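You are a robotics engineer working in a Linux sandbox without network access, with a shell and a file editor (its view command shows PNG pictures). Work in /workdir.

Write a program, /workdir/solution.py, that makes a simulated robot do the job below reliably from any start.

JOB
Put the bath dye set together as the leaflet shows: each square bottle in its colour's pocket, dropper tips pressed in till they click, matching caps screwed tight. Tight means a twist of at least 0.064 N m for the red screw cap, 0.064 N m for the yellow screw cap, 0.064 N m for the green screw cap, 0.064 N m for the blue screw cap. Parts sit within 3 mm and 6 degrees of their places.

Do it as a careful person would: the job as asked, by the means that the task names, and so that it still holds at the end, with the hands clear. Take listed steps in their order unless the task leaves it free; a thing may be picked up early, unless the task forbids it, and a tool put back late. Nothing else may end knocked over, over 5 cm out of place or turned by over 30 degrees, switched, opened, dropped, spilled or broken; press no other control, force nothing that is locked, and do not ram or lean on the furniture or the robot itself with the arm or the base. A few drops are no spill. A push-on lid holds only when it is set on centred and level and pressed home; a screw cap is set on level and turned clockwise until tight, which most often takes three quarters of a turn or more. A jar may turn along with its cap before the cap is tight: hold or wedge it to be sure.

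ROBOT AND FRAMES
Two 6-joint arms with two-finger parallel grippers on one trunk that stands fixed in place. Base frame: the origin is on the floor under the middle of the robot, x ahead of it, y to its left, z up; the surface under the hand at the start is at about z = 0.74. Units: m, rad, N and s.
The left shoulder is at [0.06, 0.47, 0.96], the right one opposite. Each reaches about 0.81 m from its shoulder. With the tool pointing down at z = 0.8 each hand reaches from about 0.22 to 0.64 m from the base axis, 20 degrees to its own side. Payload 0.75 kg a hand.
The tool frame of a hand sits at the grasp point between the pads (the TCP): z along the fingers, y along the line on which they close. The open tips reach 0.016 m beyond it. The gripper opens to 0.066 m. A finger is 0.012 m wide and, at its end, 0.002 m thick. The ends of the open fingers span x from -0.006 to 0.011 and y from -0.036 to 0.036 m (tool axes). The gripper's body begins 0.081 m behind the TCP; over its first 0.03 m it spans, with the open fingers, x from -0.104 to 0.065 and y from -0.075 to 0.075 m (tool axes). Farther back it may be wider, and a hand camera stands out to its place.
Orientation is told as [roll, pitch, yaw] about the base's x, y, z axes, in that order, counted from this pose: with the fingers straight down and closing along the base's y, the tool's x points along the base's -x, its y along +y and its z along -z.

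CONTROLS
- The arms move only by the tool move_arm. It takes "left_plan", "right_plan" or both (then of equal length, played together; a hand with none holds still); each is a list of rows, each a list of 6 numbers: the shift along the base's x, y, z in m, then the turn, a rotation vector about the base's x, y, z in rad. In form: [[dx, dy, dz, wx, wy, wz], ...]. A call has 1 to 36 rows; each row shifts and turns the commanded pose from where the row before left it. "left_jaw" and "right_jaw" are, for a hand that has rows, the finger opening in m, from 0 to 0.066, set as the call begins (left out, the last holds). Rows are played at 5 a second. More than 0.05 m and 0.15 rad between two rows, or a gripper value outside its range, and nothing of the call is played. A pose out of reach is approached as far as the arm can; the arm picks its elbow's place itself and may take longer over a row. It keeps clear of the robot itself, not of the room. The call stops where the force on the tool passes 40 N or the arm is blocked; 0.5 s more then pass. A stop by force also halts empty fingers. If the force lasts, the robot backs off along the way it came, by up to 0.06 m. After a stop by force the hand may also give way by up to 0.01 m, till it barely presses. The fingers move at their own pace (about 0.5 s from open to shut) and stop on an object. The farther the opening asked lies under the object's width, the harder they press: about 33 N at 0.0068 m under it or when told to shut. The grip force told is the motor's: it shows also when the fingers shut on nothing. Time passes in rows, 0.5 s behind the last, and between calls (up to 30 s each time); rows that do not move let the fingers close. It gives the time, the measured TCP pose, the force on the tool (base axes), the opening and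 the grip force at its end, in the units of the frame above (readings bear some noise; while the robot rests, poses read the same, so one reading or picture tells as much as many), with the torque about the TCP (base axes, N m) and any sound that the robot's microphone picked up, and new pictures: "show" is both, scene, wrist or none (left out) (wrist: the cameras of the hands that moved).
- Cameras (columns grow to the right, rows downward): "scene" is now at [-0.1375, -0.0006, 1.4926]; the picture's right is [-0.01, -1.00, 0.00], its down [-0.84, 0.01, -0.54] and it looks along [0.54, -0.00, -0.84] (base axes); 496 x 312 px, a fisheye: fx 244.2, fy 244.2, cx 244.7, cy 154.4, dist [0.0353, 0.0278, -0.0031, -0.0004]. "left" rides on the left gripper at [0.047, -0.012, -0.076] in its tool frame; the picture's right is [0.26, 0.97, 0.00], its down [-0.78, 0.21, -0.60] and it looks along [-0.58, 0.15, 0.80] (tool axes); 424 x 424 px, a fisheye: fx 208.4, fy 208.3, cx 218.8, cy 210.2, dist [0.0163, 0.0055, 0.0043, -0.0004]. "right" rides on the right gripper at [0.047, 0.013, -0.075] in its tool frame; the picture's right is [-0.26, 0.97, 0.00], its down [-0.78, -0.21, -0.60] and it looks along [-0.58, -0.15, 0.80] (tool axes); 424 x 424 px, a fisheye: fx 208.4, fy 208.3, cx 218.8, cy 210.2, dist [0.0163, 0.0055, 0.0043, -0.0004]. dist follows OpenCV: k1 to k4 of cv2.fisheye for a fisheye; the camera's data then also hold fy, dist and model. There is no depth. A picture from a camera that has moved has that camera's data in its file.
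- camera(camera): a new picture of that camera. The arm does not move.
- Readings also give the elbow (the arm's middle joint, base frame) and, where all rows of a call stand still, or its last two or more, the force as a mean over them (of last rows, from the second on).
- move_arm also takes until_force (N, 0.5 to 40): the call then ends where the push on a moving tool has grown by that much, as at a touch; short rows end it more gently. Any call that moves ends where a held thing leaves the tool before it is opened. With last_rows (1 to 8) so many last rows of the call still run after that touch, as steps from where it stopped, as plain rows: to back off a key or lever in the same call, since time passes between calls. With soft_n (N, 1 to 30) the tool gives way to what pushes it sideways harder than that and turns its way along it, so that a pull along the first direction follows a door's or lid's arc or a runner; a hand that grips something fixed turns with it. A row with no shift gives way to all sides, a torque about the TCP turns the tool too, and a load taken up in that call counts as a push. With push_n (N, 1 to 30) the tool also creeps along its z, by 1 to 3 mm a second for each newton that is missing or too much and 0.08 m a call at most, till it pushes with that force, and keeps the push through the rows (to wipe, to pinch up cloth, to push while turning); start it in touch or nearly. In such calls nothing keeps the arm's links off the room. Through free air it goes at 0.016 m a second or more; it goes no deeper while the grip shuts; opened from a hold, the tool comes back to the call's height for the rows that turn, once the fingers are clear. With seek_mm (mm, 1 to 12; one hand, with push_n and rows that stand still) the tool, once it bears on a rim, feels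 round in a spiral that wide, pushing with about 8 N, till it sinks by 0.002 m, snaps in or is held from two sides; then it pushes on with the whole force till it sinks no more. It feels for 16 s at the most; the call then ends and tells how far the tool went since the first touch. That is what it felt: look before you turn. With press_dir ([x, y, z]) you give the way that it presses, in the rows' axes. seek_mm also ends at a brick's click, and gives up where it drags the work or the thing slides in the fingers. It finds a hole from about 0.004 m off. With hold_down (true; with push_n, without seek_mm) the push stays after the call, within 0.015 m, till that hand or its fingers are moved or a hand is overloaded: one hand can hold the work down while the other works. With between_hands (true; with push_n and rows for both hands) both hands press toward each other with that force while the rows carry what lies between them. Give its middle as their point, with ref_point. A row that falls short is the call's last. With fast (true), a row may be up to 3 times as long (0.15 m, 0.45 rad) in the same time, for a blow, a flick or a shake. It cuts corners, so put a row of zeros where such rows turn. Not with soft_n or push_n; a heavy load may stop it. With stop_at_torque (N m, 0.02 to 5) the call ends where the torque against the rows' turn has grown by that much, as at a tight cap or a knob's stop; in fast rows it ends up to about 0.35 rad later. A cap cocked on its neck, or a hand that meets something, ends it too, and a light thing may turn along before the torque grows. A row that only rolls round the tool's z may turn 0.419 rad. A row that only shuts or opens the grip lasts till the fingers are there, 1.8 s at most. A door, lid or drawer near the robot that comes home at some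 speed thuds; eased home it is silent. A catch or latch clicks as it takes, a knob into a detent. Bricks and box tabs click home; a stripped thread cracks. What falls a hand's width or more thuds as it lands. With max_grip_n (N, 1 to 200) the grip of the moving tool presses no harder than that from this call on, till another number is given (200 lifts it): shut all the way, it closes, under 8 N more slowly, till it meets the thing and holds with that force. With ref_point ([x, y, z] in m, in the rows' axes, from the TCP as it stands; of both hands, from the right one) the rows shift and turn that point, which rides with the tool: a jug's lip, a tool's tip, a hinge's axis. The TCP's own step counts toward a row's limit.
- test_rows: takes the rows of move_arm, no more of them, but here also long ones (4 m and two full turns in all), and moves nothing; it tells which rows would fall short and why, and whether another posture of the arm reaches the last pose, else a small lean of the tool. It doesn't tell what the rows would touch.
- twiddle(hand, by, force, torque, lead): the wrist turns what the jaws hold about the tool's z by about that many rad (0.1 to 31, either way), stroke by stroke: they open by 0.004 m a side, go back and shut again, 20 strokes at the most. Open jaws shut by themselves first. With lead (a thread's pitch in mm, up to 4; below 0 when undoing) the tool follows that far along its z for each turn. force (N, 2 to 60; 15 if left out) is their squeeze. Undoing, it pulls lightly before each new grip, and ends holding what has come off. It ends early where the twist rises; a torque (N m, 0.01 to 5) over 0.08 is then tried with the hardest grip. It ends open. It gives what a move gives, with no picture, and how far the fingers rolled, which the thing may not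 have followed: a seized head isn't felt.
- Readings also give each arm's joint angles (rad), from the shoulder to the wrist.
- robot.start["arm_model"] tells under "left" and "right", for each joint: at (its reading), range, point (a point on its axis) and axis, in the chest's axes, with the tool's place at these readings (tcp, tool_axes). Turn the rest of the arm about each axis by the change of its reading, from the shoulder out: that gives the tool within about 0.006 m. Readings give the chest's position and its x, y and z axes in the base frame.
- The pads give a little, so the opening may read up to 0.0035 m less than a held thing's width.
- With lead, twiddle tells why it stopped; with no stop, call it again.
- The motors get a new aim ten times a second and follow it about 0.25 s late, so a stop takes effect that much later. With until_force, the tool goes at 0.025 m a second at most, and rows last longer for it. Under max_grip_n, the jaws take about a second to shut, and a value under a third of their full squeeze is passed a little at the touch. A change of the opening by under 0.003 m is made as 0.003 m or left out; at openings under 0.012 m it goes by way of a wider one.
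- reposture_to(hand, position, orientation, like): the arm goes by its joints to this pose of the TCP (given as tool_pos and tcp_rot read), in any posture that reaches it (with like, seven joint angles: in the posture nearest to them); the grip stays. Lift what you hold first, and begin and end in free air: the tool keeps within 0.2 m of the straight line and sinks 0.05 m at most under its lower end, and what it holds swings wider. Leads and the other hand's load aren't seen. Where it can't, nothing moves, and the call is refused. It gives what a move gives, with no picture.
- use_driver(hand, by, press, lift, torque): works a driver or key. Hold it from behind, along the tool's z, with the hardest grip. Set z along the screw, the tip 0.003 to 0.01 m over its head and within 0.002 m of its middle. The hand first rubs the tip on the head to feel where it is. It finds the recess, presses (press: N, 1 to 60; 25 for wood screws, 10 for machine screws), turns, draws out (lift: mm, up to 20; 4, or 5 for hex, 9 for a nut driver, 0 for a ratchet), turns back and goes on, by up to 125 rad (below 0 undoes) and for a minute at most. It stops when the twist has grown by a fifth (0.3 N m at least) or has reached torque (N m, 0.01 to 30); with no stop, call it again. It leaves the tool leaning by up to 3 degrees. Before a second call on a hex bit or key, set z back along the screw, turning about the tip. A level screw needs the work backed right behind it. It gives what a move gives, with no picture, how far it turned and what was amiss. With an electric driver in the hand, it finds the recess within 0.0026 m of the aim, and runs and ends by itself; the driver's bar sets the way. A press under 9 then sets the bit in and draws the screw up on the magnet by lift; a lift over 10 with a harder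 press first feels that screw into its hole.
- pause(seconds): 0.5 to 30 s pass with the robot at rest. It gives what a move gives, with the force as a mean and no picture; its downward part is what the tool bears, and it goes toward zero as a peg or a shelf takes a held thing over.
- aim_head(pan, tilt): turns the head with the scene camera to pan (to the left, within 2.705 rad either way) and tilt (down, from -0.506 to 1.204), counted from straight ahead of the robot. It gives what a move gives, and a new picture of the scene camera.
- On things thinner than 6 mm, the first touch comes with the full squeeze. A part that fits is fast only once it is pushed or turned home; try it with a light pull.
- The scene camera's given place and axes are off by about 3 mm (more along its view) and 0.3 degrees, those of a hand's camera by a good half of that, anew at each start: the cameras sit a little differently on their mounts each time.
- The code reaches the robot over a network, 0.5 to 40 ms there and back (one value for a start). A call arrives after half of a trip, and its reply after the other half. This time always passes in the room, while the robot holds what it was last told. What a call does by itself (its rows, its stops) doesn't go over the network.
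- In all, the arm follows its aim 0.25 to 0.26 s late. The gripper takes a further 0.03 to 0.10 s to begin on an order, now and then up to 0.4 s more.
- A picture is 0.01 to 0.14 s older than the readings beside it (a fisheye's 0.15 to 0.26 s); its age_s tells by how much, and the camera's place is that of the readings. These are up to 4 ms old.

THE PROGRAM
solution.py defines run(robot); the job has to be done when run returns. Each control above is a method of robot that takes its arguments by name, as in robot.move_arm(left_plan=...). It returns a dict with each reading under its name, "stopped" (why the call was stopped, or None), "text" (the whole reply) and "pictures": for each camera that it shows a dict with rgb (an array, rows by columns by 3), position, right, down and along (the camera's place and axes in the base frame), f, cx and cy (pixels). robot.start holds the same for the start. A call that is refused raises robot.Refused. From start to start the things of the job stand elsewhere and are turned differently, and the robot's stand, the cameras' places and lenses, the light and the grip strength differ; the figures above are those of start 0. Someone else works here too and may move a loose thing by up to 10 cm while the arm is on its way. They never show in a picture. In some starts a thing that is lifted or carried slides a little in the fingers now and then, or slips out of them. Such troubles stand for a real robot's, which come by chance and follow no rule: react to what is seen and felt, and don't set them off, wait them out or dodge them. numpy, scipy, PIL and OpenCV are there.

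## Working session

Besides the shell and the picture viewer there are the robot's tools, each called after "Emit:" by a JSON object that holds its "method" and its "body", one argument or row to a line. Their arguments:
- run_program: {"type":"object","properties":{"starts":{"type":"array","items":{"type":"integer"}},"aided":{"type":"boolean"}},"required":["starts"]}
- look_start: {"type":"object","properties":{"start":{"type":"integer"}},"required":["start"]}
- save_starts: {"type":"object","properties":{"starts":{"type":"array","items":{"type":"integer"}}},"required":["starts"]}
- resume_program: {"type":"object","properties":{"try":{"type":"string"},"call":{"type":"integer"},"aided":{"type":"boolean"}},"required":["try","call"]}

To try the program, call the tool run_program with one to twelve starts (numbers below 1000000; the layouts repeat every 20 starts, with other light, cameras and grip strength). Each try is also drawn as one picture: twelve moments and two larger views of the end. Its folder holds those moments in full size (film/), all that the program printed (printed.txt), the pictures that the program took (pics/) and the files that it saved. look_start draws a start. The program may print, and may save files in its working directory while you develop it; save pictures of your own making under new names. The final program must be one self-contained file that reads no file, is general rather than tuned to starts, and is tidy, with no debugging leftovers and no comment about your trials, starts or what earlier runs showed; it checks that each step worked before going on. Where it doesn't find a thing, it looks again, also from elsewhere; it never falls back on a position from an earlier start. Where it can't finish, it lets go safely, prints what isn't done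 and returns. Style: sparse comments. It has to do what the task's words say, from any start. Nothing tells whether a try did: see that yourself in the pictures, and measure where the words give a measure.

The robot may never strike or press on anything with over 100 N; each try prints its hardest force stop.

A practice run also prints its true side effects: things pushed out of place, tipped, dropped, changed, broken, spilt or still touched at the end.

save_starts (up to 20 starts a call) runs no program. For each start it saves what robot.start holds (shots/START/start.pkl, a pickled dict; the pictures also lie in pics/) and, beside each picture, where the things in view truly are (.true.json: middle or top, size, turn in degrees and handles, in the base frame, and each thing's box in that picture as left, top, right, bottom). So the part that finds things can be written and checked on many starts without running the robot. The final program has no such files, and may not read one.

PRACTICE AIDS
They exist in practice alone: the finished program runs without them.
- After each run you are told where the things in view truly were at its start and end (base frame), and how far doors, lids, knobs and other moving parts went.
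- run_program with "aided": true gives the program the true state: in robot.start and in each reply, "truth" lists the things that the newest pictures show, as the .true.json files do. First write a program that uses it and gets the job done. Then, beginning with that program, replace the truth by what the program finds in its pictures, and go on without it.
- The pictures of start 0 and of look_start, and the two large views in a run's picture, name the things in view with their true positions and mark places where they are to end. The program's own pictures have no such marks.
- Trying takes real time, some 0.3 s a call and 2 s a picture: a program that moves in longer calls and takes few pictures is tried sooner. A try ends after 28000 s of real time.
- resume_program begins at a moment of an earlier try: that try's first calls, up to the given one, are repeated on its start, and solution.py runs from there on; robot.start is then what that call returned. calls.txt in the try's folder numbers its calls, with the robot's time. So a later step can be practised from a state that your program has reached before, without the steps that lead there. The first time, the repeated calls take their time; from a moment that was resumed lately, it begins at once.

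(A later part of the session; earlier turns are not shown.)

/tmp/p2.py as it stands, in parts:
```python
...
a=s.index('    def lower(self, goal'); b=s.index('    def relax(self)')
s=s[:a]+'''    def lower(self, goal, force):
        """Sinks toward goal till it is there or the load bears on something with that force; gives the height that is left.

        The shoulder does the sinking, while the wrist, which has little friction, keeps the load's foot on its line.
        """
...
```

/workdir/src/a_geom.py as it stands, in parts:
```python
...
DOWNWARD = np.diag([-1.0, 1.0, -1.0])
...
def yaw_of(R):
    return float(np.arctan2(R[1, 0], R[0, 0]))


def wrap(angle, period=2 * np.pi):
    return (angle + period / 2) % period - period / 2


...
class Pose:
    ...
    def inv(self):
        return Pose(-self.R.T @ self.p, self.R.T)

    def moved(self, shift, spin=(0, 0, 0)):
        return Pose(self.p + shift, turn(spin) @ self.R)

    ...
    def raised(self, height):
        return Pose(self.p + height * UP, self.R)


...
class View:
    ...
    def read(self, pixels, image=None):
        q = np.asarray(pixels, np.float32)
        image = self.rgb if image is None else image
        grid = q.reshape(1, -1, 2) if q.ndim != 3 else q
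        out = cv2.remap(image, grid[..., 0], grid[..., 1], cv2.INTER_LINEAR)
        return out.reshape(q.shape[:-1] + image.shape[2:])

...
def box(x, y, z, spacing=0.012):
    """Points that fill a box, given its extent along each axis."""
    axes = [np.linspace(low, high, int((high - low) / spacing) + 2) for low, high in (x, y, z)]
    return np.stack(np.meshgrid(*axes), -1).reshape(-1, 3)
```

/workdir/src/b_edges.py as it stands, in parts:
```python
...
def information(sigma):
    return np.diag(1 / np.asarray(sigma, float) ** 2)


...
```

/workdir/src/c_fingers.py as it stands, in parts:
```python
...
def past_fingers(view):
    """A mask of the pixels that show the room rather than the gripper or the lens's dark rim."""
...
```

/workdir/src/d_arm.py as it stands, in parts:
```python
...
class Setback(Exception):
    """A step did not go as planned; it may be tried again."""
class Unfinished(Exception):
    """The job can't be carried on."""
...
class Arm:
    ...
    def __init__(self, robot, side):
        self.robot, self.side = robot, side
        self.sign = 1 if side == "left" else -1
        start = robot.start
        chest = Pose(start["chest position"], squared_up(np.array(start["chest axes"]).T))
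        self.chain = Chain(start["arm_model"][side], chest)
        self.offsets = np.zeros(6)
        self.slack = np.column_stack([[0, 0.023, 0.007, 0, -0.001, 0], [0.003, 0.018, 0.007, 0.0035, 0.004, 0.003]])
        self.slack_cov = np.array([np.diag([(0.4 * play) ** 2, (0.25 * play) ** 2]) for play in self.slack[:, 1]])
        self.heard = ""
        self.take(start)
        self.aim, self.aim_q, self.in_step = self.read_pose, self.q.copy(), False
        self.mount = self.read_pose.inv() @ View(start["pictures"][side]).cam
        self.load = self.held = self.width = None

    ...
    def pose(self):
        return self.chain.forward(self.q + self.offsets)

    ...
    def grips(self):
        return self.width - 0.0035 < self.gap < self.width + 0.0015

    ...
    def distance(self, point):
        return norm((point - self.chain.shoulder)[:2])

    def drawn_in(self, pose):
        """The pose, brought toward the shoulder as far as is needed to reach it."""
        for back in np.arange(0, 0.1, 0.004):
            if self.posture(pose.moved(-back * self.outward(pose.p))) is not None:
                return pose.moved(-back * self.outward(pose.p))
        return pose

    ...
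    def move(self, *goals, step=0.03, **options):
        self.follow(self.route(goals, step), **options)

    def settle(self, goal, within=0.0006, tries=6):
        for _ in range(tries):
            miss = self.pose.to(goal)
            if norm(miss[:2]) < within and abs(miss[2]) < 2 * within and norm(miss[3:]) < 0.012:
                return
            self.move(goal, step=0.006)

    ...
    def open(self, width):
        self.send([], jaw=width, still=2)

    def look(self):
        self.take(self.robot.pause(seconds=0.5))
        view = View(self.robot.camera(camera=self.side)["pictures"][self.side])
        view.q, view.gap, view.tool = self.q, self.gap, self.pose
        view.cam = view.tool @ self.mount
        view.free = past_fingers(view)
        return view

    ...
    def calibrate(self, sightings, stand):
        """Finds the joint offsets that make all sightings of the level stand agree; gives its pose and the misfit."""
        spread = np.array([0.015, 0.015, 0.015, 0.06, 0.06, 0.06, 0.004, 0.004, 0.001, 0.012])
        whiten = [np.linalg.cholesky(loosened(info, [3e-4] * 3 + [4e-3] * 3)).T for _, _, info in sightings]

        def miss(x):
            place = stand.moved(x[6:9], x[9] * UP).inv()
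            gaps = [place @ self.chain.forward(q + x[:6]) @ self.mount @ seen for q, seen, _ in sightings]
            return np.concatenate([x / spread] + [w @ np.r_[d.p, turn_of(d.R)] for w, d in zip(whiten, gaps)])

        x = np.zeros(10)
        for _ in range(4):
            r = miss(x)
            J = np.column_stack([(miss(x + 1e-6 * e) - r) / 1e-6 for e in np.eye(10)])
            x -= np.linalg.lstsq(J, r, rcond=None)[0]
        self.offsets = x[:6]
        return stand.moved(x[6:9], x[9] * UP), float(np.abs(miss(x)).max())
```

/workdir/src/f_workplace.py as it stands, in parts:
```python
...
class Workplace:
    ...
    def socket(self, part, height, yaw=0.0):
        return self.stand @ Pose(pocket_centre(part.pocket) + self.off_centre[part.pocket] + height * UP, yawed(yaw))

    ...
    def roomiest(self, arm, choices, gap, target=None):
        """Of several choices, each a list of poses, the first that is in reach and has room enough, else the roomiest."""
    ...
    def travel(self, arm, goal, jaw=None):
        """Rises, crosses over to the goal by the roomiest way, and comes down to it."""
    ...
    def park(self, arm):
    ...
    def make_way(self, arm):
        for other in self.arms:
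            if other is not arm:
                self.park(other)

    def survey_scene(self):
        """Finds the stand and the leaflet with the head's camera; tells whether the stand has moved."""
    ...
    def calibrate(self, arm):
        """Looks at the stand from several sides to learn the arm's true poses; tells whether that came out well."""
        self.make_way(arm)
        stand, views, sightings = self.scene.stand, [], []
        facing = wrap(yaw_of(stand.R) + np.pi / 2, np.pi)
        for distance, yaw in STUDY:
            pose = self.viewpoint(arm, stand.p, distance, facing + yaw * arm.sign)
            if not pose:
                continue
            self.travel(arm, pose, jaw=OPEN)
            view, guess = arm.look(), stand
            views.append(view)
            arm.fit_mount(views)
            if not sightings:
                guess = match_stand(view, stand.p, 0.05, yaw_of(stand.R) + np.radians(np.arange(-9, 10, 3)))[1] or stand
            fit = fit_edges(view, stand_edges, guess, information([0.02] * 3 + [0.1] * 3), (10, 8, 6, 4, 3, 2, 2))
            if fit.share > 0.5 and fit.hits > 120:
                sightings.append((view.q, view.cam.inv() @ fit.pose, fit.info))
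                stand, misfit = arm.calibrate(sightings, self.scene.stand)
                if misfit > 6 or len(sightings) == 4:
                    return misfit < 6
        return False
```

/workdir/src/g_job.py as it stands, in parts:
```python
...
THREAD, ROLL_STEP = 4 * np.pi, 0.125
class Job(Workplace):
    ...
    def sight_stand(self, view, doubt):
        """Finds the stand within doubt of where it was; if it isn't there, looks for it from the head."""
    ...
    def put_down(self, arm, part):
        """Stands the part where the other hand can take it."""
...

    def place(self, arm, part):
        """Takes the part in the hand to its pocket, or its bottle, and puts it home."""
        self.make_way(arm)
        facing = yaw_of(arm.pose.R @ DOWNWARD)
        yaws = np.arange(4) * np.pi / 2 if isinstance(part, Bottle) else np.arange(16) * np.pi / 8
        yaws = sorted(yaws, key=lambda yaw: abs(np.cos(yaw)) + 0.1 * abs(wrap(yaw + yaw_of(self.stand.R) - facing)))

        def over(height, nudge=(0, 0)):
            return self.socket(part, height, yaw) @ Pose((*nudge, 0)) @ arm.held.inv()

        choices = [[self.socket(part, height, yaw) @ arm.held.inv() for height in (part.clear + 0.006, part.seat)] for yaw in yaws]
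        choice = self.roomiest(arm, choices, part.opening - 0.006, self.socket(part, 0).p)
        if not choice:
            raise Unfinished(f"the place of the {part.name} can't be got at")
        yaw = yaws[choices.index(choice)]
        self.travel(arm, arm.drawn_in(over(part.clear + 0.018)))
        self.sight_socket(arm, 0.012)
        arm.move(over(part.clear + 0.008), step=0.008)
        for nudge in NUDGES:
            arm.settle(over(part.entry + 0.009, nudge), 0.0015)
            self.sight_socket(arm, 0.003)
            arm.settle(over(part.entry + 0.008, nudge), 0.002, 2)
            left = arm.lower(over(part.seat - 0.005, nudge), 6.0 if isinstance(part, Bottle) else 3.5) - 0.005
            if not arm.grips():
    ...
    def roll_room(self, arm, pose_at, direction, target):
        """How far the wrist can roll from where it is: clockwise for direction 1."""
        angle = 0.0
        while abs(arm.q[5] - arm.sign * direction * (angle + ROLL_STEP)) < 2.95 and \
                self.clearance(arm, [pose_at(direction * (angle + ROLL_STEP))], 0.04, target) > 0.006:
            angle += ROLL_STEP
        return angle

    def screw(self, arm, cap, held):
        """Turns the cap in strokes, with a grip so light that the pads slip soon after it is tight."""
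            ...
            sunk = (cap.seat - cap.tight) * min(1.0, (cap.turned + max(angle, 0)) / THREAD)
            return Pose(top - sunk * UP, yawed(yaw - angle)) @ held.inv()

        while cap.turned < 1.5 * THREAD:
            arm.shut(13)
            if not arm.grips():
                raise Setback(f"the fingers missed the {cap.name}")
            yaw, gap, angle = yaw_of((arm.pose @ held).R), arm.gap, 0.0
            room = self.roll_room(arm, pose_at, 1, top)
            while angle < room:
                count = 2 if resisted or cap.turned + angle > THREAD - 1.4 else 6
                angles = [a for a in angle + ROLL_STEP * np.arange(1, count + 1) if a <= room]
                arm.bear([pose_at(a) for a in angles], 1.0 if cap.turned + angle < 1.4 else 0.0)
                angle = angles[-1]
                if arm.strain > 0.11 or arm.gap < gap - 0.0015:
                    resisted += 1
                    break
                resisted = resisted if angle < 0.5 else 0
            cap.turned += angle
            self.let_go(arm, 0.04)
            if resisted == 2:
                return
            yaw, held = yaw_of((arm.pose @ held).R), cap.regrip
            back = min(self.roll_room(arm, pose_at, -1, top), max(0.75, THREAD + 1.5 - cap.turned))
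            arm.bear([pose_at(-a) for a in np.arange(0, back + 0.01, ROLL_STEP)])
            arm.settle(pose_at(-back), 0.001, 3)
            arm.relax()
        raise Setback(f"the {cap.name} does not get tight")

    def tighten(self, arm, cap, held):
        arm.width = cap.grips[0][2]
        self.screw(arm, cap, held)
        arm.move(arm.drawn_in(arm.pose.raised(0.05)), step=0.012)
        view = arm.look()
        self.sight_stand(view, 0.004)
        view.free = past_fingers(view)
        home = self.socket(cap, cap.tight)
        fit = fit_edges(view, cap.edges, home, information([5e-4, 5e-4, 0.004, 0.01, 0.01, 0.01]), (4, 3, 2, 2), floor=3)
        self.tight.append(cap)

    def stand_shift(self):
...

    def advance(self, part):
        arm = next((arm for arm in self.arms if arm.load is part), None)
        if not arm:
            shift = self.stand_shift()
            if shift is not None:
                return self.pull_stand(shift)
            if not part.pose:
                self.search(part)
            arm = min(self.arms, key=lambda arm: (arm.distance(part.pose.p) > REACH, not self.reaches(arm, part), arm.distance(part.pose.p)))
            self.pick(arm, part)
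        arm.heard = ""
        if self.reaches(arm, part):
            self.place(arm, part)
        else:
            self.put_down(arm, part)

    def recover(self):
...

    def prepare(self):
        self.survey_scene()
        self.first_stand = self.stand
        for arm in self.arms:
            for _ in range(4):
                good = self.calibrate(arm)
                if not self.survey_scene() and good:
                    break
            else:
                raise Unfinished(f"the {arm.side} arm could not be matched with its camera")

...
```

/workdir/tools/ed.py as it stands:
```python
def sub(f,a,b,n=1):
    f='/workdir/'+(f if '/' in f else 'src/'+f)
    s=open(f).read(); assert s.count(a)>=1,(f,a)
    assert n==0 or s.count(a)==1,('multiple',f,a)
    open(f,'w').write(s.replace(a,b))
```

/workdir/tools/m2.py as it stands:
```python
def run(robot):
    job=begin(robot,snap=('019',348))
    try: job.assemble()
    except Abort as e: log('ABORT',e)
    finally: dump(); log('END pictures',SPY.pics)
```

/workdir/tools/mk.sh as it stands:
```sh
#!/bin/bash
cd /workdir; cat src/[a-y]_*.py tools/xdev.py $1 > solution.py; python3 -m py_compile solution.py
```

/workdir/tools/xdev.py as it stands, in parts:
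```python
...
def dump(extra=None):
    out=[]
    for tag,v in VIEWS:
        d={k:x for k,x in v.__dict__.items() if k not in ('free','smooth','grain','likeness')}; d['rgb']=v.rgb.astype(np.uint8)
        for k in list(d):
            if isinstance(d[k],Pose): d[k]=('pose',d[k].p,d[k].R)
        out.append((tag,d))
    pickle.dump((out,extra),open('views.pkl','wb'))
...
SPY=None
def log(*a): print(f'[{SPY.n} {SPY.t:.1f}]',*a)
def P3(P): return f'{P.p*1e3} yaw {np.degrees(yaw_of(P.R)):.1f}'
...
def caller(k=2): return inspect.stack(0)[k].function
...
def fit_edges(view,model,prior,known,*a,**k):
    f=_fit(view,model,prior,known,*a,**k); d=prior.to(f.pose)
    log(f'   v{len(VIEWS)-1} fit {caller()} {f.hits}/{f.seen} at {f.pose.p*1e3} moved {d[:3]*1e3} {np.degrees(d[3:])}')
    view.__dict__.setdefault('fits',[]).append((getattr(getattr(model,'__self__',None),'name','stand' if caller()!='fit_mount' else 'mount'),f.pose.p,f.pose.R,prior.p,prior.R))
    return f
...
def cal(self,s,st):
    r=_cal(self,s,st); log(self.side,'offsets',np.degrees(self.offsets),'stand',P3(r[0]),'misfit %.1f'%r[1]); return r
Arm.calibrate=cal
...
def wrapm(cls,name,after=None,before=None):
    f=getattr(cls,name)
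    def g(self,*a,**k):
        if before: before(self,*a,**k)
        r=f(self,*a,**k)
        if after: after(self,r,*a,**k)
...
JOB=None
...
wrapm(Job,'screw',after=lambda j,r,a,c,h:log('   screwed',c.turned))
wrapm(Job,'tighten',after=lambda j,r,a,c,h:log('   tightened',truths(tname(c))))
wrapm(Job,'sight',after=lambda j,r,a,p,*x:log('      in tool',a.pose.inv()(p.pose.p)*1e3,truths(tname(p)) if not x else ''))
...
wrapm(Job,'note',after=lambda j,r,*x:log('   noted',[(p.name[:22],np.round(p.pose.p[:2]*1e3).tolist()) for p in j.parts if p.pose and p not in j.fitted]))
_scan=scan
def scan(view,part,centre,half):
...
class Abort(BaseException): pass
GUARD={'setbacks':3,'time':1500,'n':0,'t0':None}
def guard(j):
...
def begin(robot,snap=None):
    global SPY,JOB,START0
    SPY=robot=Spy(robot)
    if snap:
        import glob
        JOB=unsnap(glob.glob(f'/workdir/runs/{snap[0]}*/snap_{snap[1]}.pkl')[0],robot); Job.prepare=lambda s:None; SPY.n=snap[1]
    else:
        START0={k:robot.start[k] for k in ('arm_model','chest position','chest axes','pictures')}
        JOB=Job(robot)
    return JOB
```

```bash
cd /workdir && sed -n 464,495p runs/025_start0/printed.txt | cut -c1-230; grep -n "strain 0.1" runs/025_start0/printed.txt | cut -c1-230; ls runs/025_start0 | head -20; head -5 runs/025_start0/calls.txt
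```

```text
[435 554.0] SNAP red cap
[435 554.0] == pick right red cap [ 247.82 -119.12  744.  ] yaw 0.0
[441 565.8]       scan cap red 0.018 []
[441 565.8]       scan cap red 0.14 [(0.71, [276.0, -79.0])]
[441 565.8]    noted [('red cap', [276.0, -79.0]), ('yellow cap', [251.0, -239.0]), ('green cap', [246.0, -59.0]), ('blue cap', [249.0, -180.0])]
Trying again: the red cap is not where it was.
[443 568.2]    open right p [216.58 -91.68 828.85] F [-1.5, -3.8, -0.8] Mz -0.02 gap 56.4 g 0.0
[444 570.0] SNAP red cap
[444 570.0] == pick right red cap [275.85 -79.12 744.  ] yaw 0.0
[445 571.1]    open right p [216.81 -92.44 897.83] F [1.5, 2.1, -1.3] Mz -0.01 gap 44.3 g 0.1
[451 578.1]       scan cap red 0.018 [(0.9, [275.0, -78.0])]
[451 578.1]    v58 fit sight 121/161 at [274.91 -77.26 746.25] moved [-0.16  0.29  2.25] [ 0.25 -0.05 -0.  ]
[451 578.1]       in tool [48.55  1.85 89.56] red screw cap [0.277, -0.082, 0.764] y-92 t0
[452 579.7]    settled right p [276.92 -76.62 812.53] err [1.09 1.03 1.27] [0.02 0.02 0.19] F [1.3, 0.0, 2.0] Mz -0.02 gap 44.3 g 0.1
[454 580.8]       scan cap red 0.005 [(0.73, [274.0, -78.0])]
[454 580.8]    v59 fit sight 105/156 at [274.46 -77.88 745.81] moved [-0.44 -0.62 -0.44] [-0.11 -0.15 -0.  ]
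[454 580.8]       in tool [ 1.62 -1.96 66.31] 
[459 586.2]    settled right p [276.83 -77.84 773.86] err [1.45 0.43 1.05] [ 0.35 -0.15 -0.12] F [-1.7, -4.3, 1.6] Mz -0.03 gap 44.3 g 0.1
[460 587.8]    shut right p [277.   -77.93 773.97] F [-3.1, -3.3, 0.5] Mz -0.01 gap 26.5 g 32.9
[461 589.3] == put_down right red cap [274.46 -77.88 745.81] yaw -22.9
[465 593.8]    v60 fit <genexpr> 43/85 at [258.01  23.4  768.95] moved [-0.04  0.41  0.24] [-0.07  0.07 -0.  ]
[465 593.8]    v60 fit <genexpr> 46/85 at [258.06  23.4  768.9 ] moved [0.01 0.41 0.2 ] [-0.06  0.06 -0.  ]
[465 593.8]       held [ 2.17  0.   28.05] [0. 0. 0.] | red screw cap [0.262, 0.019, 0.788] y-70 t1
[466 595.2]       start foot err [ 1.8  -1.23 17.07] sag [ 0.31 39.18 -8.26 -4.22  2.58  8.48] play [ 2.64 18.13  4.89  1.24  3.    1.55]
[467 596.0]       step foot err [ 0.06  1.11 15.21] [0.2  0.26 0.07] F [0.3, 2.0, 2.5] q-aim [ 0.34 23.37 -9.65 -3.71  1.02  8.03]
[468 596.7]       step foot err [ 0.12  1.99 14.81] [0.38 0.2  0.12] F [-0.7, 0.9, 2.4] q-aim [ 0.72 18.85 -8.94 -0.9   1.45  4.22]
[469 597.5]       step foot err [-0.72 -0.28 10.32] [-0.26  0.41  0.16] F [-1.9, -3.1, 0.2] q-aim [ 0.52 22.15 -9.2  -0.75  0.22  3.36]
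[470 598.2]       step foot err [-0.57  0.34  9.22] [-0.03  0.41  0.2 ] F [-1.4, -4.6, 3.7] q-aim [-0.15 17.75 -6.56  1.46  6.61  0.86]
[471 599.0]       step foot err [-0.21  1.71  9.1 ] [0.37 0.24 0.14] F [-1.5, -3.1, 6.3] q-aim [ 0.71 11.26 -6.06  0.14  1.66  3.46]
[471 599.0]    lowered left 9.1 right p [260.07  25.53 769.14] err [-0.09  1.53  9.09] [0.37 0.24 0.14] F [-1.5, -3.1, 6.3] Mz 0.01 gap 26.5 g 32.8
[473 601.0]    open right p [259.66  26.06 769.18] F [-0.9, -1.3, -0.2] Mz -0.03 gap 44.3 g 0.1
[474 602.5] SNAP red cap
535:[506 644.0]       bear 0.0 left p [383.9  218.51 843.85] err [ 0.4  -1.2  -0.16] [-0.06  0.2   0.79] F [2.1, -2.0, 3.4] Mz 0.08 gap 26.7 g 14.3 q5 -1.66 lag 10.2 strain 0.101
570:[552 722.4]       bear 0.0 left p [384.39 220.   837.36] err [-0.5  -0.15 -0.41] [-0.12  0.15  1.09] F [-2.1, 1.4, 0.4] Mz 0.18 gap 26.7 g 11.6 q5 -0.48 lag 13.6 strain 0.172
637:[613 799.8]       bear 1.0 left p [388.03 156.98 845.35] err [ 1.32 -0.36  0.48] [ 0.1  -0.08  0.8 ] F [0.7, -1.0, 6.6] Mz 0.06 gap 26.5 g 14.2 q5 -0.05 lag 12.9 strain 0.108
649:[628 830.8]       bear 0.0 left p [387.42 157.96 842.66] err [0.96 0.47 1.86] [-0.14 -0.5   0.8 ] F [0.2, 0.5, 0.4] Mz 0.05 gap 26.7 g 12.6 q5 -0.04 lag 13.5 strain 0.106
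663:[647 862.4]       bear 0.0 left p [386.02 157.15 839.85] err [ 0.75 -0.1   1.86] [-0.51 -0.28  0.92] F [0.4, -0.2, 1.2] Mz 0.1 gap 26.7 g 12.9 q5 -1.35 lag 12.0 strain 0.122
668:[655 873.3]       bear 0.0 left p [387.22 157.65 838.35] err [0.75 0.15 0.4 ] [-0.14 -0.18  0.86] F [0.4, -1.1, 0.1] Mz 0.18 gap 27.0 g 13.6 q5 -0.02 lag 14.0 strain 0.174
725:[709 944.1]       bear 0.0 left p [389.45  97.   842.26] err [0.02 0.95 0.83] [ 0.1  -0.59  0.75] F [-2.0, 3.3, 0.6] Mz 0.04 gap 27.0 g 12.7 q5 0.67 lag 15.1 strain 0.111
734:[719 961.0]       bear 0.0 left p [388.95  96.3  840.96] err [-0.31  0.71  0.84] [-0.06 -0.5   0.74] F [-2.0, 1.4, 0.9] Mz 0.04 gap 27.3 g 10.9 q5 0.17 lag 13.3 strain 0.100
745:[734 983.5]       bear 0.0 left p [388.86  96.3  839.35] err [0.75 1.1  1.03] [-0.13 -0.09  0.75] F [0.6, 0.7, -1.1] Mz 0.08 gap 27.0 g 12.4 q5 -1.14 lag 11.7 strain 0.110
750:[741 994.5]       bear 0.0 left p [389.25  96.   836.76] err [-0.08  0.28 -1.48] [0.21 0.11 0.74] F [4.1, -3.7, 0.4] Mz 0.08 gap 27.3 g 10.7 q5 0.31 lag 13.5 strain 0.121
842:[837 1140.5]       bear 0.0 left p [390.17  32.22 841.16] err [ 0.81 -1.62  2.53] [-0.56 -0.33  0.92] F [-2.7, 3.2, -0.2] Mz 0.1 gap 26.7 g 12.5 q5 -1.29 lag 15.5 strain 0.143
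847:[846 1152.6]       bear 0.0 left p [391.07  33.13 839.66] err [ 0.47 -0.85  1.06] [-0.42 -0.07  0.46] F [0.1, -1.5, -0.9] Mz 0.14 gap 26.7 g 12.3 q5 0.04 lag 10.6 strain 0.134
calls.txt
film
film.png
pics
printed.txt
snap_107.pkl
snap_145.pkl
snap_183.pkl
snap_213.pkl
snap_249.pkl
snap_275.pkl
snap_311.pkl
snap_33.pkl
snap_340.pkl
snap_372.pkl
snap_403.pkl
snap_435.pkl
snap_444.pkl
snap_474.pkl
snap_557.pkl
1 1.9 s reposture_to
2 3.9 s reposture_to
3 5.0 s aim_head
4 6.1 s pause
5 6.1 s camera
```

```bash
cd /workdir && python3 - <<'EOT'
exec(open('tools/ed.py').read())
sub('f_workplace.py','''            if fit.share > 0.5 and fit.hits > 120:
                sightings.append((view.q, view.cam.inv() @ fit.pose, fit.info))
                stand, misfit = arm.calibrate(sightings, self.scene.stand)
                if misfit > 6 or len(sightings) == 4:
                    return misfit < 6
        return False
''','''            if fit.share > 0.5 and fit.hits > 120:
                sighting = (view.q, view.cam.inv() @ fit.pose, fit.info)
                offsets, agreed, misfit = arm.calibrate(sightings + [sighting], self.scene.stand)
                if misfit < 4.5:
                    arm.offsets, stand = offsets, agreed
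                    sightings.append(sighting)
            if len(sightings) == 4 or len(views) - len(sightings) > 2:
                break
        return len(sightings) == 4 or len(sightings) == len(views) == 3
''')
sub('d_arm.py','''        """Finds the joint offsets that make all sightings of the level stand agree; gives its pose and the misfit."""''',
'''        """The joint offsets that make all sightings of the level stand agree, its pose then, and the misfit."""''')
sub('d_arm.py','''        self.offsets = x[:6]
        return stand.moved(''','''        return x[:6], stand.moved(''')
sub('tools/xdev.py',"np.degrees(self.offsets),'stand',P3(r[0]),'misfit %.1f'%r[1])","np.degrees(r[0]),'stand',P3(r[1]),'misfit %.1f'%r[2])")
sub('g_job.py','''            if resisted == 2:
                return
''','''            if resisted >= (2 if cap.turned > THREAD + 0.25 else 5):
                return
''')
sub('g_job.py','''            room = self.roll_room(arm, pose_at, 1, top)
''','''            room = self.roll_room(arm, pose_at, 1, top)
''')
sub('g_job.py','''            back = min(self.roll_room(arm, pose_at, -1, top), max(0.75, THREAD + 1.5 - cap.turned))
''','''            back = min(self.roll_room(arm, pose_at, -1, top), max(0.75, THREAD + 1.5 - cap.turned))
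            if not back:
                break
''')
sub('g_job.py','''    def tighten(self, arm, cap, held):
        arm.width = cap.grips[0][2]
        self.screw(arm, cap, held)
        arm.move(arm.drawn_in(arm.pose.raised(0.05)), step=0.012)
        view = arm.look()
        self.sight_stand(view, 0.004)
        view.free = past_fingers(view)
        home = self.socket(cap, cap.tight)
        fit = fit_edges(view, cap.edges, home, information([5e-4, 5e-4, 0.004, 0.01, 0.01, 0.01]), (4, 3, 2, 2), floor=3)
        self.tight.append(cap)
''','''    def sight_cap(self, arm, cap, doubt):
        """How high the cap sits on its bottle over its tight place."""
        view = arm.look()
        self.sight_stand(view, doubt)
        view.free = past_fingers(view)
        home, shifts = self.socket(cap, cap.tight), box((-0.002, 0.002), (-0.002, 0.002), (-0.001, 0.008), 0.001)
        score, _ = rate(view, cap, home, shifts)
        if score.max() < 0.15:
            self.fitted.remove(cap)
            cap.pose, cap.last_seen = None, home.p
            raise Setback(f"the {cap.name} is not on its bottle")
        known = information([5e-4, 5e-4, 0.004, 0.01, 0.01, 0.01])
        fit = fit_edges(view, cap.edges, home, known, (2, 2, 1.5), floor=3, start=home.moved(shifts[np.argmax(score)]))
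        return fit.pose.p[2] - home.p[2]

    def tighten(self, arm, cap, held):
        arm.width = cap.grips[0][2]
        self.screw(arm, cap, held)
        arm.move(arm.drawn_in(arm.pose.raised(0.05)), step=0.012)
        if self.sight_cap(arm, cap, 0.004) > 0.0035:
            raise Setback(f"the {cap.name} has not gone down on its thread")
        self.tight.append(cap)

    def retighten(self, arm, cap):
        """Takes hold again of a cap that is on its bottle but not tight."""
        def over(height):
            return self.socket(cap, height, yaw) @ cap.regrip.inv()

        self.make_way(arm)
        yaw = self.facing(arm, cap, cap.regrip)
        self.travel(arm, arm.drawn_in(over(cap.tight + 0.05)), jaw=0.04)
        height = np.clip(self.sight_cap(arm, cap, 0.012), 0, cap.seat - cap.tight)
        cap.turned = min(cap.turned, THREAD * (1 - height / (cap.seat - cap.tight)))
        arm.move(over(cap.tight + 0.04), over(cap.tight + height + 0.004), step=0.008)
        arm.settle(over(cap.tight + height), 0.001, 4)
        self.tighten(arm, cap, cap.regrip)
''')
sub('g_job.py','''    def place(self, arm, part):
        """Takes the part in the hand to its pocket, or its bottle, and puts it home."""
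        self.make_way(arm)
        facing = yaw_of(arm.pose.R @ DOWNWARD)
        yaws = np.arange(4) * np.pi / 2 if isinstance(part, Bottle) else np.arange(16) * np.pi / 8
        yaws = sorted(yaws, key=lambda yaw: abs(np.cos(yaw)) + 0.1 * abs(wrap(yaw + yaw_of(self.stand.R) - facing)))

        def over(height, nudge=(0, 0)):
            return self.socket(part, height, yaw) @ Pose((*nudge, 0)) @ arm.held.inv()

        choices = [[self.socket(part, height, yaw) @ arm.held.inv() for height in (part.clear + 0.006, part.seat)] for yaw in yaws]
        choice = self.roomiest(arm, choices, part.opening - 0.006, self.socket(part, 0).p)
        if not choice:
            raise Unfinished(f"the place of the {part.name} can't be got at")
        yaw = yaws[choices.index(choice)]
''','''    def facing(self, arm, part, held):
        """The turn of the part in the stand that leaves the hand room, if it can be with the fingers in line with the row."""
        now = yaw_of(arm.pose.R @ DOWNWARD) - yaw_of(self.stand.R)
        yaws = np.arange(4) * np.pi / 2 if isinstance(part, Bottle) else np.arange(16) * np.pi / 8
        yaws = sorted(yaws, key=lambda yaw: abs(np.cos(yaw)) + 0.1 * abs(wrap(yaw - now)))
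        choices = [[self.socket(part, height, yaw) @ held.inv() for height in (part.clear + 0.006, part.seat)] for yaw in yaws]
        choice = self.roomiest(arm, choices, part.opening - 0.006, self.socket(part, 0).p)
        if not choice:
            raise Unfinished(f"the place of the {part.name} can't be got at")
        return yaws[choices.index(choice)]

    def place(self, arm, part):
        """Takes the part in the hand to its pocket, or its bottle, and puts it home."""
        def over(height, nudge=(0, 0)):
            return self.socket(part, height, yaw) @ Pose((*nudge, 0)) @ arm.held.inv()

        self.make_way(arm)
        yaw = self.facing(arm, part, arm.held)
''')
sub('g_job.py','''    def advance(self, part):
        arm = next(''','''    def advance(self, part):
        if part in self.fitted:
            return self.retighten(min(self.arms, key=lambda arm: arm.distance(self.socket(part, 0).p)), part)
        arm = next(''')
s=open('src/g_job.py').read()
i=s.index('    def prepare(self):')
s=s[:i]+'''    def prepare(self, arm):
        """Matches the arm with its camera; that counts only if the stand has kept still meanwhile."""
        if not self.scene:
            self.survey_scene()
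            self.first_stand = self.stand
        matched = self.calibrate(arm)
        arm.matched = not self.survey_scene() and matched

    def done(self, part):
        return part in (self.tight if isinstance(part, Cap) else self.fitted)

    def persist(self, step, done, failure, tries):
        troubled = False
        for _ in range(tries):
            try:
                if troubled:
                    self.recover()
                troubled = False
                if not done():
                    step()
                if done():
                    return
            except (Setback, self.robot.Refused) as setback:
                print(f"Trying again: {setback}.")
                troubled = True
        raise Unfinished(failure)

    def assemble(self):
        for arm in self.arms:
            self.persist(lambda: self.prepare(arm), lambda: arm.matched, f"the {arm.side} arm could not be matched with its camera", 5)
        for part in self.parts:
            self.persist(lambda: self.advance(part), lambda: self.done(part), f"the {part.name} could not be fitted", 12)

    def withdraw(self):
        """Sets down what a hand still holds and draws both hands back."""
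        steps = [self.recover] + [lambda arm=arm: arm.load and self.put_down(arm, arm.load) for arm in self.arms]
        for step in steps + [lambda arm=arm: self.park(arm) for arm in self.arms]:
            try:
                step()
            except (Setback, Unfinished, self.robot.Refused) as trouble:
                print(f"While drawing back: {trouble}.")


def run(robot):
    job = Job(robot)
    try:
        job.assemble()
    except Unfinished as reason:
        print(f"Stopped: {reason}.")
    job.withdraw()
    missing = [part.name for part in job.parts if not job.done(part)]
    print("Not done: " + ", ".join(missing) + "." if missing else "The set is complete.")
'''
open('src/g_job.py','w').write(s)
sub('d_arm.py','''        self.offsets = np.zeros(6)
''','''        self.offsets, self.matched = np.zeros(6), False
''')
sub('tools/xdev.py',"; Job.prepare=lambda s:None; SPY.n=snap[1]","; SPY.n=snap[1]\n        for a in JOB.arms: a.matched=True")
sub('tools/xdev.py',"GUARD={'setbacks':3,'time':1500","GUARD={'setbacks':7,'time':1900")
sub('tools/xdev.py',"wrapm(Job,'tighten',after","wrapm(Job,'sight_cap',after=lambda j,r,a,c,d:log('   cap height %.1f'%(r*1e3)))\nwrapm(Job,'tighten',after")
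sub('tools/xdev.py',"_scan=scan","""_rate=rate
def rate(view,part,pose,shifts):
    r=_rate(view,part,pose,shifts)
    if caller()=='sight_cap': log('      cap rate %.2f'%r[0].max(),shifts[np.argmax(r[0])]*1e3)
    return r
_scan=scan""")
EOT
cat > tools/m1.py <<'EOT'
_run=run
def run(robot,snap=None):
    global Job
    job=begin(robot,snap); J=Job; Job=lambda r:job
    try: _run(robot)
    except Abort as e: log('ABORT',e)
    finally: dump(); log('END pictures',SPY.pics)
EOT
cat > tools/mkr.sh <<'EOT2'
#!/bin/bash
# mkr.sh RUN CALL : build for a resume
cd /workdir; sed "s/snap=None/snap=('$1',$2)/" tools/m1.py > tools/m2.py
/workdir/tools/mk.sh tools/m2.py
EOT2
grep -n "Job" tools/xdev.py | cut -c1-120; tools/mk.sh tools/m1.py && echo ok; python3 tools/lay.py 2>&1 | tail -25
```

```text
90:    S=re(S); job=Job(robot); job.__dict__.update(S['job'])
101:wrapm(Job,'advance',before=lambda j,p:snapshot(p.name))
102:for n_ in('pick','place','put_down'): wrapm(Job,n_,before=lambda j,a,p,n_=n_:log('==',n_,a.side,p.name,p.pose and P3
103:wrapm(Job,'pull_stand',before=lambda j,s:log('== pull',s*1e3),after=lambda j,r,s:log('   pulled',P3(j.stand),truths(
104:wrapm(Job,'screw',before=lambda j,a,c,h:log('== screw'))
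105:wrapm(Job,'screw',after=lambda j,r,a,c,h:log('   screwed',c.turned))
106:wrapm(Job,'sight_cap',after=lambda j,r,a,c,d:log('   cap height %.1f'%(r*1e3)))
107:wrapm(Job,'tighten',after=lambda j,r,a,c,h:log('   tightened',truths(tname(c))))
108:wrapm(Job,'sight',after=lambda j,r,a,p,*x:log('      in tool',a.pose.inv()(p.pose.p)*1e3,truths(tname(p)) if not x e
109:wrapm(Job,'sight_load',after=lambda j,r,v,a:log('      held',a.held.p*1e3,np.degrees(turn_of(a.held.R@DOWNWARD)),'|'
110:wrapm(Job,'note',after=lambda j,r,*x:log('   noted',[(p.name[:22],np.round(p.pose.p[:2]*1e3).tolist()) for p in j.pa
124:wrapm(Job,'recover',before=guard)
141:wrapm(Job,'sight_socket',after=lambda j,r,a,d:log('      off centre',j.off_centre[a.load.pocket,:2]*1e3))
151:        JOB=Job(robot)
ok
blueC 0.271,-0.387; blueB 0.220,0.327,-90; tip 0.333,-0.441; tip 0.334,-0.385; tip 0.334,-0.329; tip 0.334,-0.273; dye stand 0.331,-0.030,-94; greenC 0.271,-0.267; greenB 0.225,0.195,-84; measuring jug 0.465,-0.225,-90; redC 0.271,-0.327; redB 0.222,0.261,-85; spare cup 0.465,-0.060,-90; spare cup 0.480,0.040,-90; yellowC 0.270,-0.447; yellowB 0.217,0.393,-93
--- 8 [0.421, 1.122] [0.272, 0.0998, 1.0702] [0.3325, -0.122, 1.0442]
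bath bomb 0.520,-0.250,-90; blueC 0.230,-0.213; blueB 0.221,0.464,-84; cap tray 0.259,-0.183,-91; tip 0.291,-0.268; tip 0.293,-0.212; tip 0.294,-0.156; tip 0.296,-0.100; dye stand 0.329,0.126,-88; greenC 0.233,-0.093; greenB 0.238,0.333,-78; measuring jug 0.465,-0.075,-90; redC 0.231,-0.153; redB 0.229,0.398,-79; yellowC 0.228,-0.273; yellowB 0.212,0.529,-87
--- 9 [0.651, 1.201] [0.367, 0.2008, 1.0435] [0.279, -0.0798, 1.0658]
blueC 0.275,-0.184; blueB 0.290,0.537,-89; cap tray 0.303,-0.154,-90; tip 0.338,-0.238; tip 0.338,-0.182; tip 0.338,-0.126; tip 0.338,-0.070; dye stand 0.334,0.168,91; greenC 0.275,-0.064; greenB 0.296,0.405,-83; redC 0.275,-0.124; redB 0.293,0.471,-84; spare cup 0.515,0.140,-90; spare cup 0.530,0.240,-90; yellowC 0.275,-0.244; yellowB 0.287,0.603,-92
--- 10 [0.539, 1.201] [0.2837, 0.0629, 1.0902] [0.3953, -0.255, 1.0446]
bath bomb 0.520,-0.300,-90; blueC 0.239,-0.251; blueB 0.220,0.451,-88; cap tray 0.264,-0.218,-84; tip 0.289,-0.130; tip 0.295,-0.186; tip 0.302,-0.242; tip 0.308,-0.297; dye stand 0.322,0.069,-89; greenC 0.226,-0.131; greenB 0.228,0.319,-82; measuring jug 0.465,-0.125,-90; redC 0.232,-0.191; redB 0.224,0.385,-83; yellowC 0.246,-0.310; yellowB 0.215,0.517,-91
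--- 11 [0.353, 0.88] [0.391, 0.2473, 0.997] [0.3494, -0.0564, 0.962]
blueC 0.266,-0.183; blueB 0.239,0.549,-92; cap tray 0.292,-0.151,-86; tip 0.321,-0.065; tip 0.325,-0.121; tip 0.329,-0.177; tip 0.332,-0.233; dye stand 0.332,0.166,-89; greenC 0.258,-0.063; greenB 0.239,0.417,-86; measuring jug 0.465,-0.025,-90; redC 0.262,-0.123; redB 0.239,0.483,-87; spare cup 0.480,0.240,-90; yellowC 0.270,-0.243; yellowB 0.239,0.615,-95
--- 12 [0.101, 0.904] [0.342, 0.0936, 1.0354] [0.3597, -0.2126, 1.0273]
blueC 0.355,-0.244; blueB 0.365,0.408,-83; cap tray 0.384,-0.214,-91; tip 0.418,-0.298; tip 0.418,-0.242; tip 0.419,-0.186; tip 0.420,-0.130; dye stand 0.477,0.076,-89; greenC 0.357,-0.124; greenB 0.386,0.278,-77; measuring jug 0.615,-0.125,-90; redC 0.356,-0.184; redB 0.376,0.343,-78; spare cup 0.615,0.040,-90; yellowC 0.355,-0.304; yellowB 0.354,0.473,-86
--- 13 [0.19, 0.96] [0.3418, 0.0922, 0.9897] [0.3592, -0.2147, 1.0304]
blueC 0.450,-0.302; blueB 0.441,0.392,-88; bottle tray 0.443,0.359,-86; cap tray 0.479,-0.273,-93; tip 0.510,-0.359; tip 0.513,-0.303; tip 0.516,-0.247; tip 0.518,-0.191; dye stand 0.512,0.023,-90; greenC 0.456,-0.182; greenB 0.450,0.260,-82; measuring jug 0.665,-0.175,-90; redC 0.453,-0.242; redB 0.445,0.326,-83; yellowC 0.447,-0.362; yellowB 0.436,0.458,-91
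--- 14 [-0.065, 0.902] [0.3334, 0.1198, 1.0261] [0.3324, -0.1199, 1.0099]
blueC 0.317,-0.234; blueB 0.309,0.458,-85; cap tray 0.345,-0.205,-92; tip 0.378,-0.290; tip 0.380,-0.234; tip 0.381,-0.178; tip 0.383,-0.122; dye stand 0.435,0.130,-90; greenC 0.320,-0.114; greenB 0.324,0.327,-79; measuring jug 0.565,-0.075,-90; redC 0.318,-0.174; redB 0.316,0.393,-80; spare cup 0.565,0.090,-90; yellowC 0.315,-0.294; yellowB 0.301,0.524,-88
--- 15 [0.202, 1.012] [0.352, 0.0341, 0.961] [0.3439, -0.2386, 1.0442]
blueC 0.364,-0.306; blueB 0.320,0.386,-100; cap tray 0.390,-0.274,-86; tip 0.419,-0.187; tip 0.423,-0.243; tip 0.427,-0.299; tip 0.431,-0.355; dye stand 0.435,0.030,-90; greenC 0.355,-0.186; greenB 0.301,0.256,-94; redC 0.360,-0.246; redB 0.311,0.321,-95; spare cup 0.565,-0.010,-90; spare cup 0.580,0.090,-90; yellowC 0.369,-0.365; yellowB 0.330,0.452,-103
--- 16 [0.07, 0.909] [0.3518, 0.0363, 0.9609] [0.4266, -0.3717, 1.0472]
blueC 0.387,-0.300; blueB 0.362,0.347,-86; cap tray 0.423,-0.280,-108; tip 0.430,-0.371; tip 0.448,-0.317; tip 0.465,-0.264; tip 0.483,-0.211; dye stand 0.467,0.021,-96; greenC 0.425,-0.186; greenB 0.375,0.216,-80; redC 0.406,-0.243; redB 0.369,0.282,-81; spare cup 0.615,-0.010,-90; spare cup 0.630,0.090,-90; yellowC 0.368,-0.357; yellowB 0.355,0.413,-89
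--- 17 [0.279, 0.869] [0.3483, 0.0607, 0.9824] [0.4605, -0.3822, 1.0121]
bath bomb 0.670,-0.350,-90; blueC 0.364,-0.326; blueB 0.390,0.388,-93; cap tray 0.388,-0.293,-82; tip 0.411,-0.205; tip 0.419,-0.260; tip 0.426,-0.316; tip 0.433,-0.371; drying tray 0.632,-0.425,-90; dye stand 0.480,0.026,-96; greenC 0.348,-0.207; greenB 0.388,0.256,-87; redC 0.356,-0.267; redB 0.389,0.322,-88; yellowC 0.372,-0.386; yellowB 0.390,0.454,-96
--- 18 [0.229, 0.613] [0.3236, 0.1453, 1.0148] [0.3255, -0.1399, 1.0246]
blueC 0.291,-0.180; blueB 0.297,0.471,-98; cap tray 0.322,-0.153,-95; tip 0.349,-0.240; tip 0.354,-0.184; tip 0.359,-0.128; tip 0.364,-0.072; dye stand 0.385,0.130,-90; greenC 0.302,-0.061; greenB 0.284,0.340,-92; measuring jug 0.515,-0.075,-90; redC 0.297,-0.120; redB 0.291,0.405,-93; spare cup 0.515,0.090,-90; yellowC 0.286,-0.240; yellowB 0.304,0.537,-101
--- 19 [0.014, 1.183] [0.3392, 0.1031, 1.0382] [0.3144, -0.1631, 1.0577]
blueC 0.388,-0.268; blueB 0.384,0.405,-100; cap tray 0.423,-0.246,-106; tip 0.435,-0.336; tip 0.450,-0.282; tip 0.465,-0.228; tip 0.480,-0.175; dye stand 0.477,0.078,-92; greenC 0.420,-0.152; greenB 0.365,0.274,-94; measuring jug 0.615,-0.125,-90; redC 0.404,-0.210; redB 0.375,0.339,-95; spare cup 0.615,0.040,-90; yellowC 0.372,-0.325; yellowB 0.394,0.470,-103
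```

Emit:
{"method": "run_program", "body": {
  "starts": [1,2,3,4,5,9,10,12,13,15,16,17],
  "aided": true
}}

```text
start 1: the simulator could not run this start; take another

start 2: the simulator could not run this start; take another

start 3: the simulator could not run this start; take another

start 4: the simulator could not run this start; take another

start 5: the simulator could not run this start; take another

start 9: the simulator could not run this start; take another

start 10: the program ran to its end; ended at 109 s after 83 calls; force stops 0; side effects: none; picture: runs/026_start10/film.png
truly, at the start (base frame, m): dye stand middle [0.322, 0.069, 0.757], turned -89.0 degrees; red stock bottle middle [0.224, 0.385, 0.782], turned -83.0 degrees; yellow stock bottle middle [0.215, 0.517, 0.782], turned -91.0 degrees; green stock bottle middle [0.228, 0.319, 0.782], turned -82.0 degrees; blue stock bottle middle [0.22, 0.451, 0.782], turned -88.0 degrees; dropper tip middle [0.289, -0.13, 0.764], turned -84.0 degrees; red screw cap middle [0.232, -0.191, 0.764], turned -84.0 degrees; dropper tip middle [0.295, -0.186, 0.764], turned -84.0 degrees; yellow screw cap middle [0.246, -0.31, 0.764], turned -84.0 degrees; dropper tip middle [0.302, -0.242, 0.764], turned -84.0 degrees; green screw cap middle [0.226, -0.131, 0.764], turned -84.0 degrees; dropper tip middle [0.308, -0.297, 0.764], turned -84.0 degrees; blue screw cap middle [0.239, -0.251, 0.764], turned -84.0 degrees; measuring jug middle [0.465, -0.125, 0.812], turned -90.0 degrees; bath bomb middle [0.52, -0.3, 0.768], turned -90.0 degrees; cap tray middle [0.264, -0.218, 0.748], turned -84.0 degrees
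truly, at the end (base frame, m): dye stand middle [0.322, 0.069, 0.757], turned -89.0 degrees; red stock bottle middle [0.329, 0.162, 0.788], turned -89.0 degrees; yellow stock bottle middle [0.215, 0.517, 0.782], turned -91.0 degrees; green stock bottle middle [0.228, 0.319, 0.782], turned -82.0 degrees; blue stock bottle middle [0.22, 0.451, 0.782], turned -88.0 degrees; dropper tip middle [0.289, -0.13, 0.764], turned -84.0 degrees; red screw cap middle [0.232, -0.191, 0.764], turned -84.0 degrees; dropper tip middle [0.295, -0.186, 0.764], turned -84.0 degrees; yellow screw cap middle [0.246, -0.31, 0.764], turned -84.0 degrees; dropper tip middle [0.302, -0.242, 0.764], turned -84.0 degrees; green screw cap middle [0.226, -0.131, 0.764], turned -84.0 degrees; dropper tip middle [0.308, -0.297, 0.764], turned -84.0 degrees; blue screw cap middle [0.239, -0.251, 0.764], turned -84.0 degrees; bottle tray middle [0.222, 0.418, 0.745], turned -86.0 degrees; dye set leaflet middle [0.415, 0.43, 0.873], turned -90.0 degrees; cap tray middle [0.264, -0.218, 0.748], turned -84.0 degrees
ot err [ 0.91 -0.59 36.37] [-0.11 -0.28  0.2 ] F [-0.6, 1.4, 1.3] q-aim [-0.07 -0.47  9.83 -2.63  0.97  3.47]
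[62 91.7]       step foot err [-0.73 -0.51 32.23] [0.15 0.14 0.29] F [-1.2, 1.9, 0.8] q-aim [0.77 2.79 8.08 1.27 3.99 3.71]
[63 92.5]       step foot err [-1.08  0.6  28.11] [0.43 0.39 0.04] F [-2.6, 1.7, 0.5] q-aim [-1.6   5.41  9.18  8.56  6.64 -4.55]
[64 93.2]       step foot err [ 0.6  -0.36 25.82] [0.37 0.06 0.02] F [-2.4, 3.6, 0.5] q-aim [ 0.3   4.34  7.71  1.78  4.69 -0.07]
[65 93.9]       step foot err [ 1.16 -0.76 23.72] [ 0.31 -0.05  0.01] F [-2.0, 2.7, 2.4] q-aim [-0.44  1.62  9.73 -2.26 -0.17 -0.42]
[66 94.6]       step foot err [-0.47  0.01 19.58] [0.63 0.48 0.1 ] F [-2.5, 1.9, 0.5] q-aim [-0.85  5.32  7.34  1.98  2.54 -1.67]
[67 95.4]       step foot err [-0.4   0.09 17.17] [0.73 0.49 0.09] F [-3.4, 3.1, 1.2] q-aim [-0.09  3.99  8.77  4.72  7.04 -0.09]
[68 96.1]       step foot err [ 0.87  0.67 14.8 ] [1.01 0.22 0.18] F [-1.2, 2.1, 1.0] q-aim [ 0.41  2.99  7.96 -2.82  6.62  6.66]
[69 96.8]       step foot err [ 0.9  -0.49 11.69] [0.89 0.12 0.04] F [-1.6, 2.9, 1.0] q-aim [ 1.32  2.58  9.93 -5.78 -0.76  4.29]
[70 97.5]       step foot err [ 0.75 -0.49  8.38] [1.11 0.25 0.03] F [-2.1, 3.0, 2.6] q-aim [ 0.25  4.81  6.16 -3.08  4.07  1.25]
[71 98.2]       step foot err [ 0.61 -0.42  6.17] [1.1  0.25 0.01] F [-4.0, 4.0, 2.3] q-aim [-0.49  1.81 10.75 -1.31  0.86 -0.86]
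[72 98.9]       step foot err [ 0.82 -0.54  6.08] [1.1  0.14 0.01] F [-3.7, 4.7, 11.4] q-aim [ 0.23 -5.5   9.42 -2.89  5.83  0.78]
[72 98.9]    lowered left 6.1 left p [336.23 158.44 808.12] err [ 0.96 -1.63  6.06] [1.1  0.14 0.01] F [-3.7, 4.7, 11.4] Mz 0.0 gap 32.9 g 32.9
[74 100.8]    open left p [336.49 157.17 808.05] F [0.5, 0.2, -0.7] Mz -0.01 gap 47.0 g 0.0
[75 102.3] SNAP yellow bottle
[75 102.3] == pick left yellow bottle [220.25 517.   744.  ] yaw 0.0
[76 102.3]    not admitted [223.65 517.   802.5 ] yaw 180.0
[77 102.3]    not admitted [220.25 513.6  802.5 ] yaw 90.0
[78 102.3]    not admitted [220.25 520.4  802.5 ] yaw -90.0
[79 102.3]    not admitted [216.85 517.   802.5 ] yaw -0.0
Stopped: the yellow bottle can't be got at.
[81 104.4]    open left p [335.26 156.51 846.1 ] F [-0.1, -0.6, -0.6] Mz -0.03 gap 59.2 g 0.2
Not done: yellow bottle, green bottle, blue bottle, dropper tip of the red bottle, dropper tip of the yellow bottle, dropper tip of the green bottle, dropper tip of the blue bottle, red cap, yellow cap, green cap, blue cap.
[83 108.9] END pictures 17

start 12: the simulator could not run this start; take another

start 13: the simulator could not run this start; take another

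start 15: the simulator could not run this start; take another

start 16: the simulator could not run this start; take another

start 17: the simulator could not run this start; take another
```

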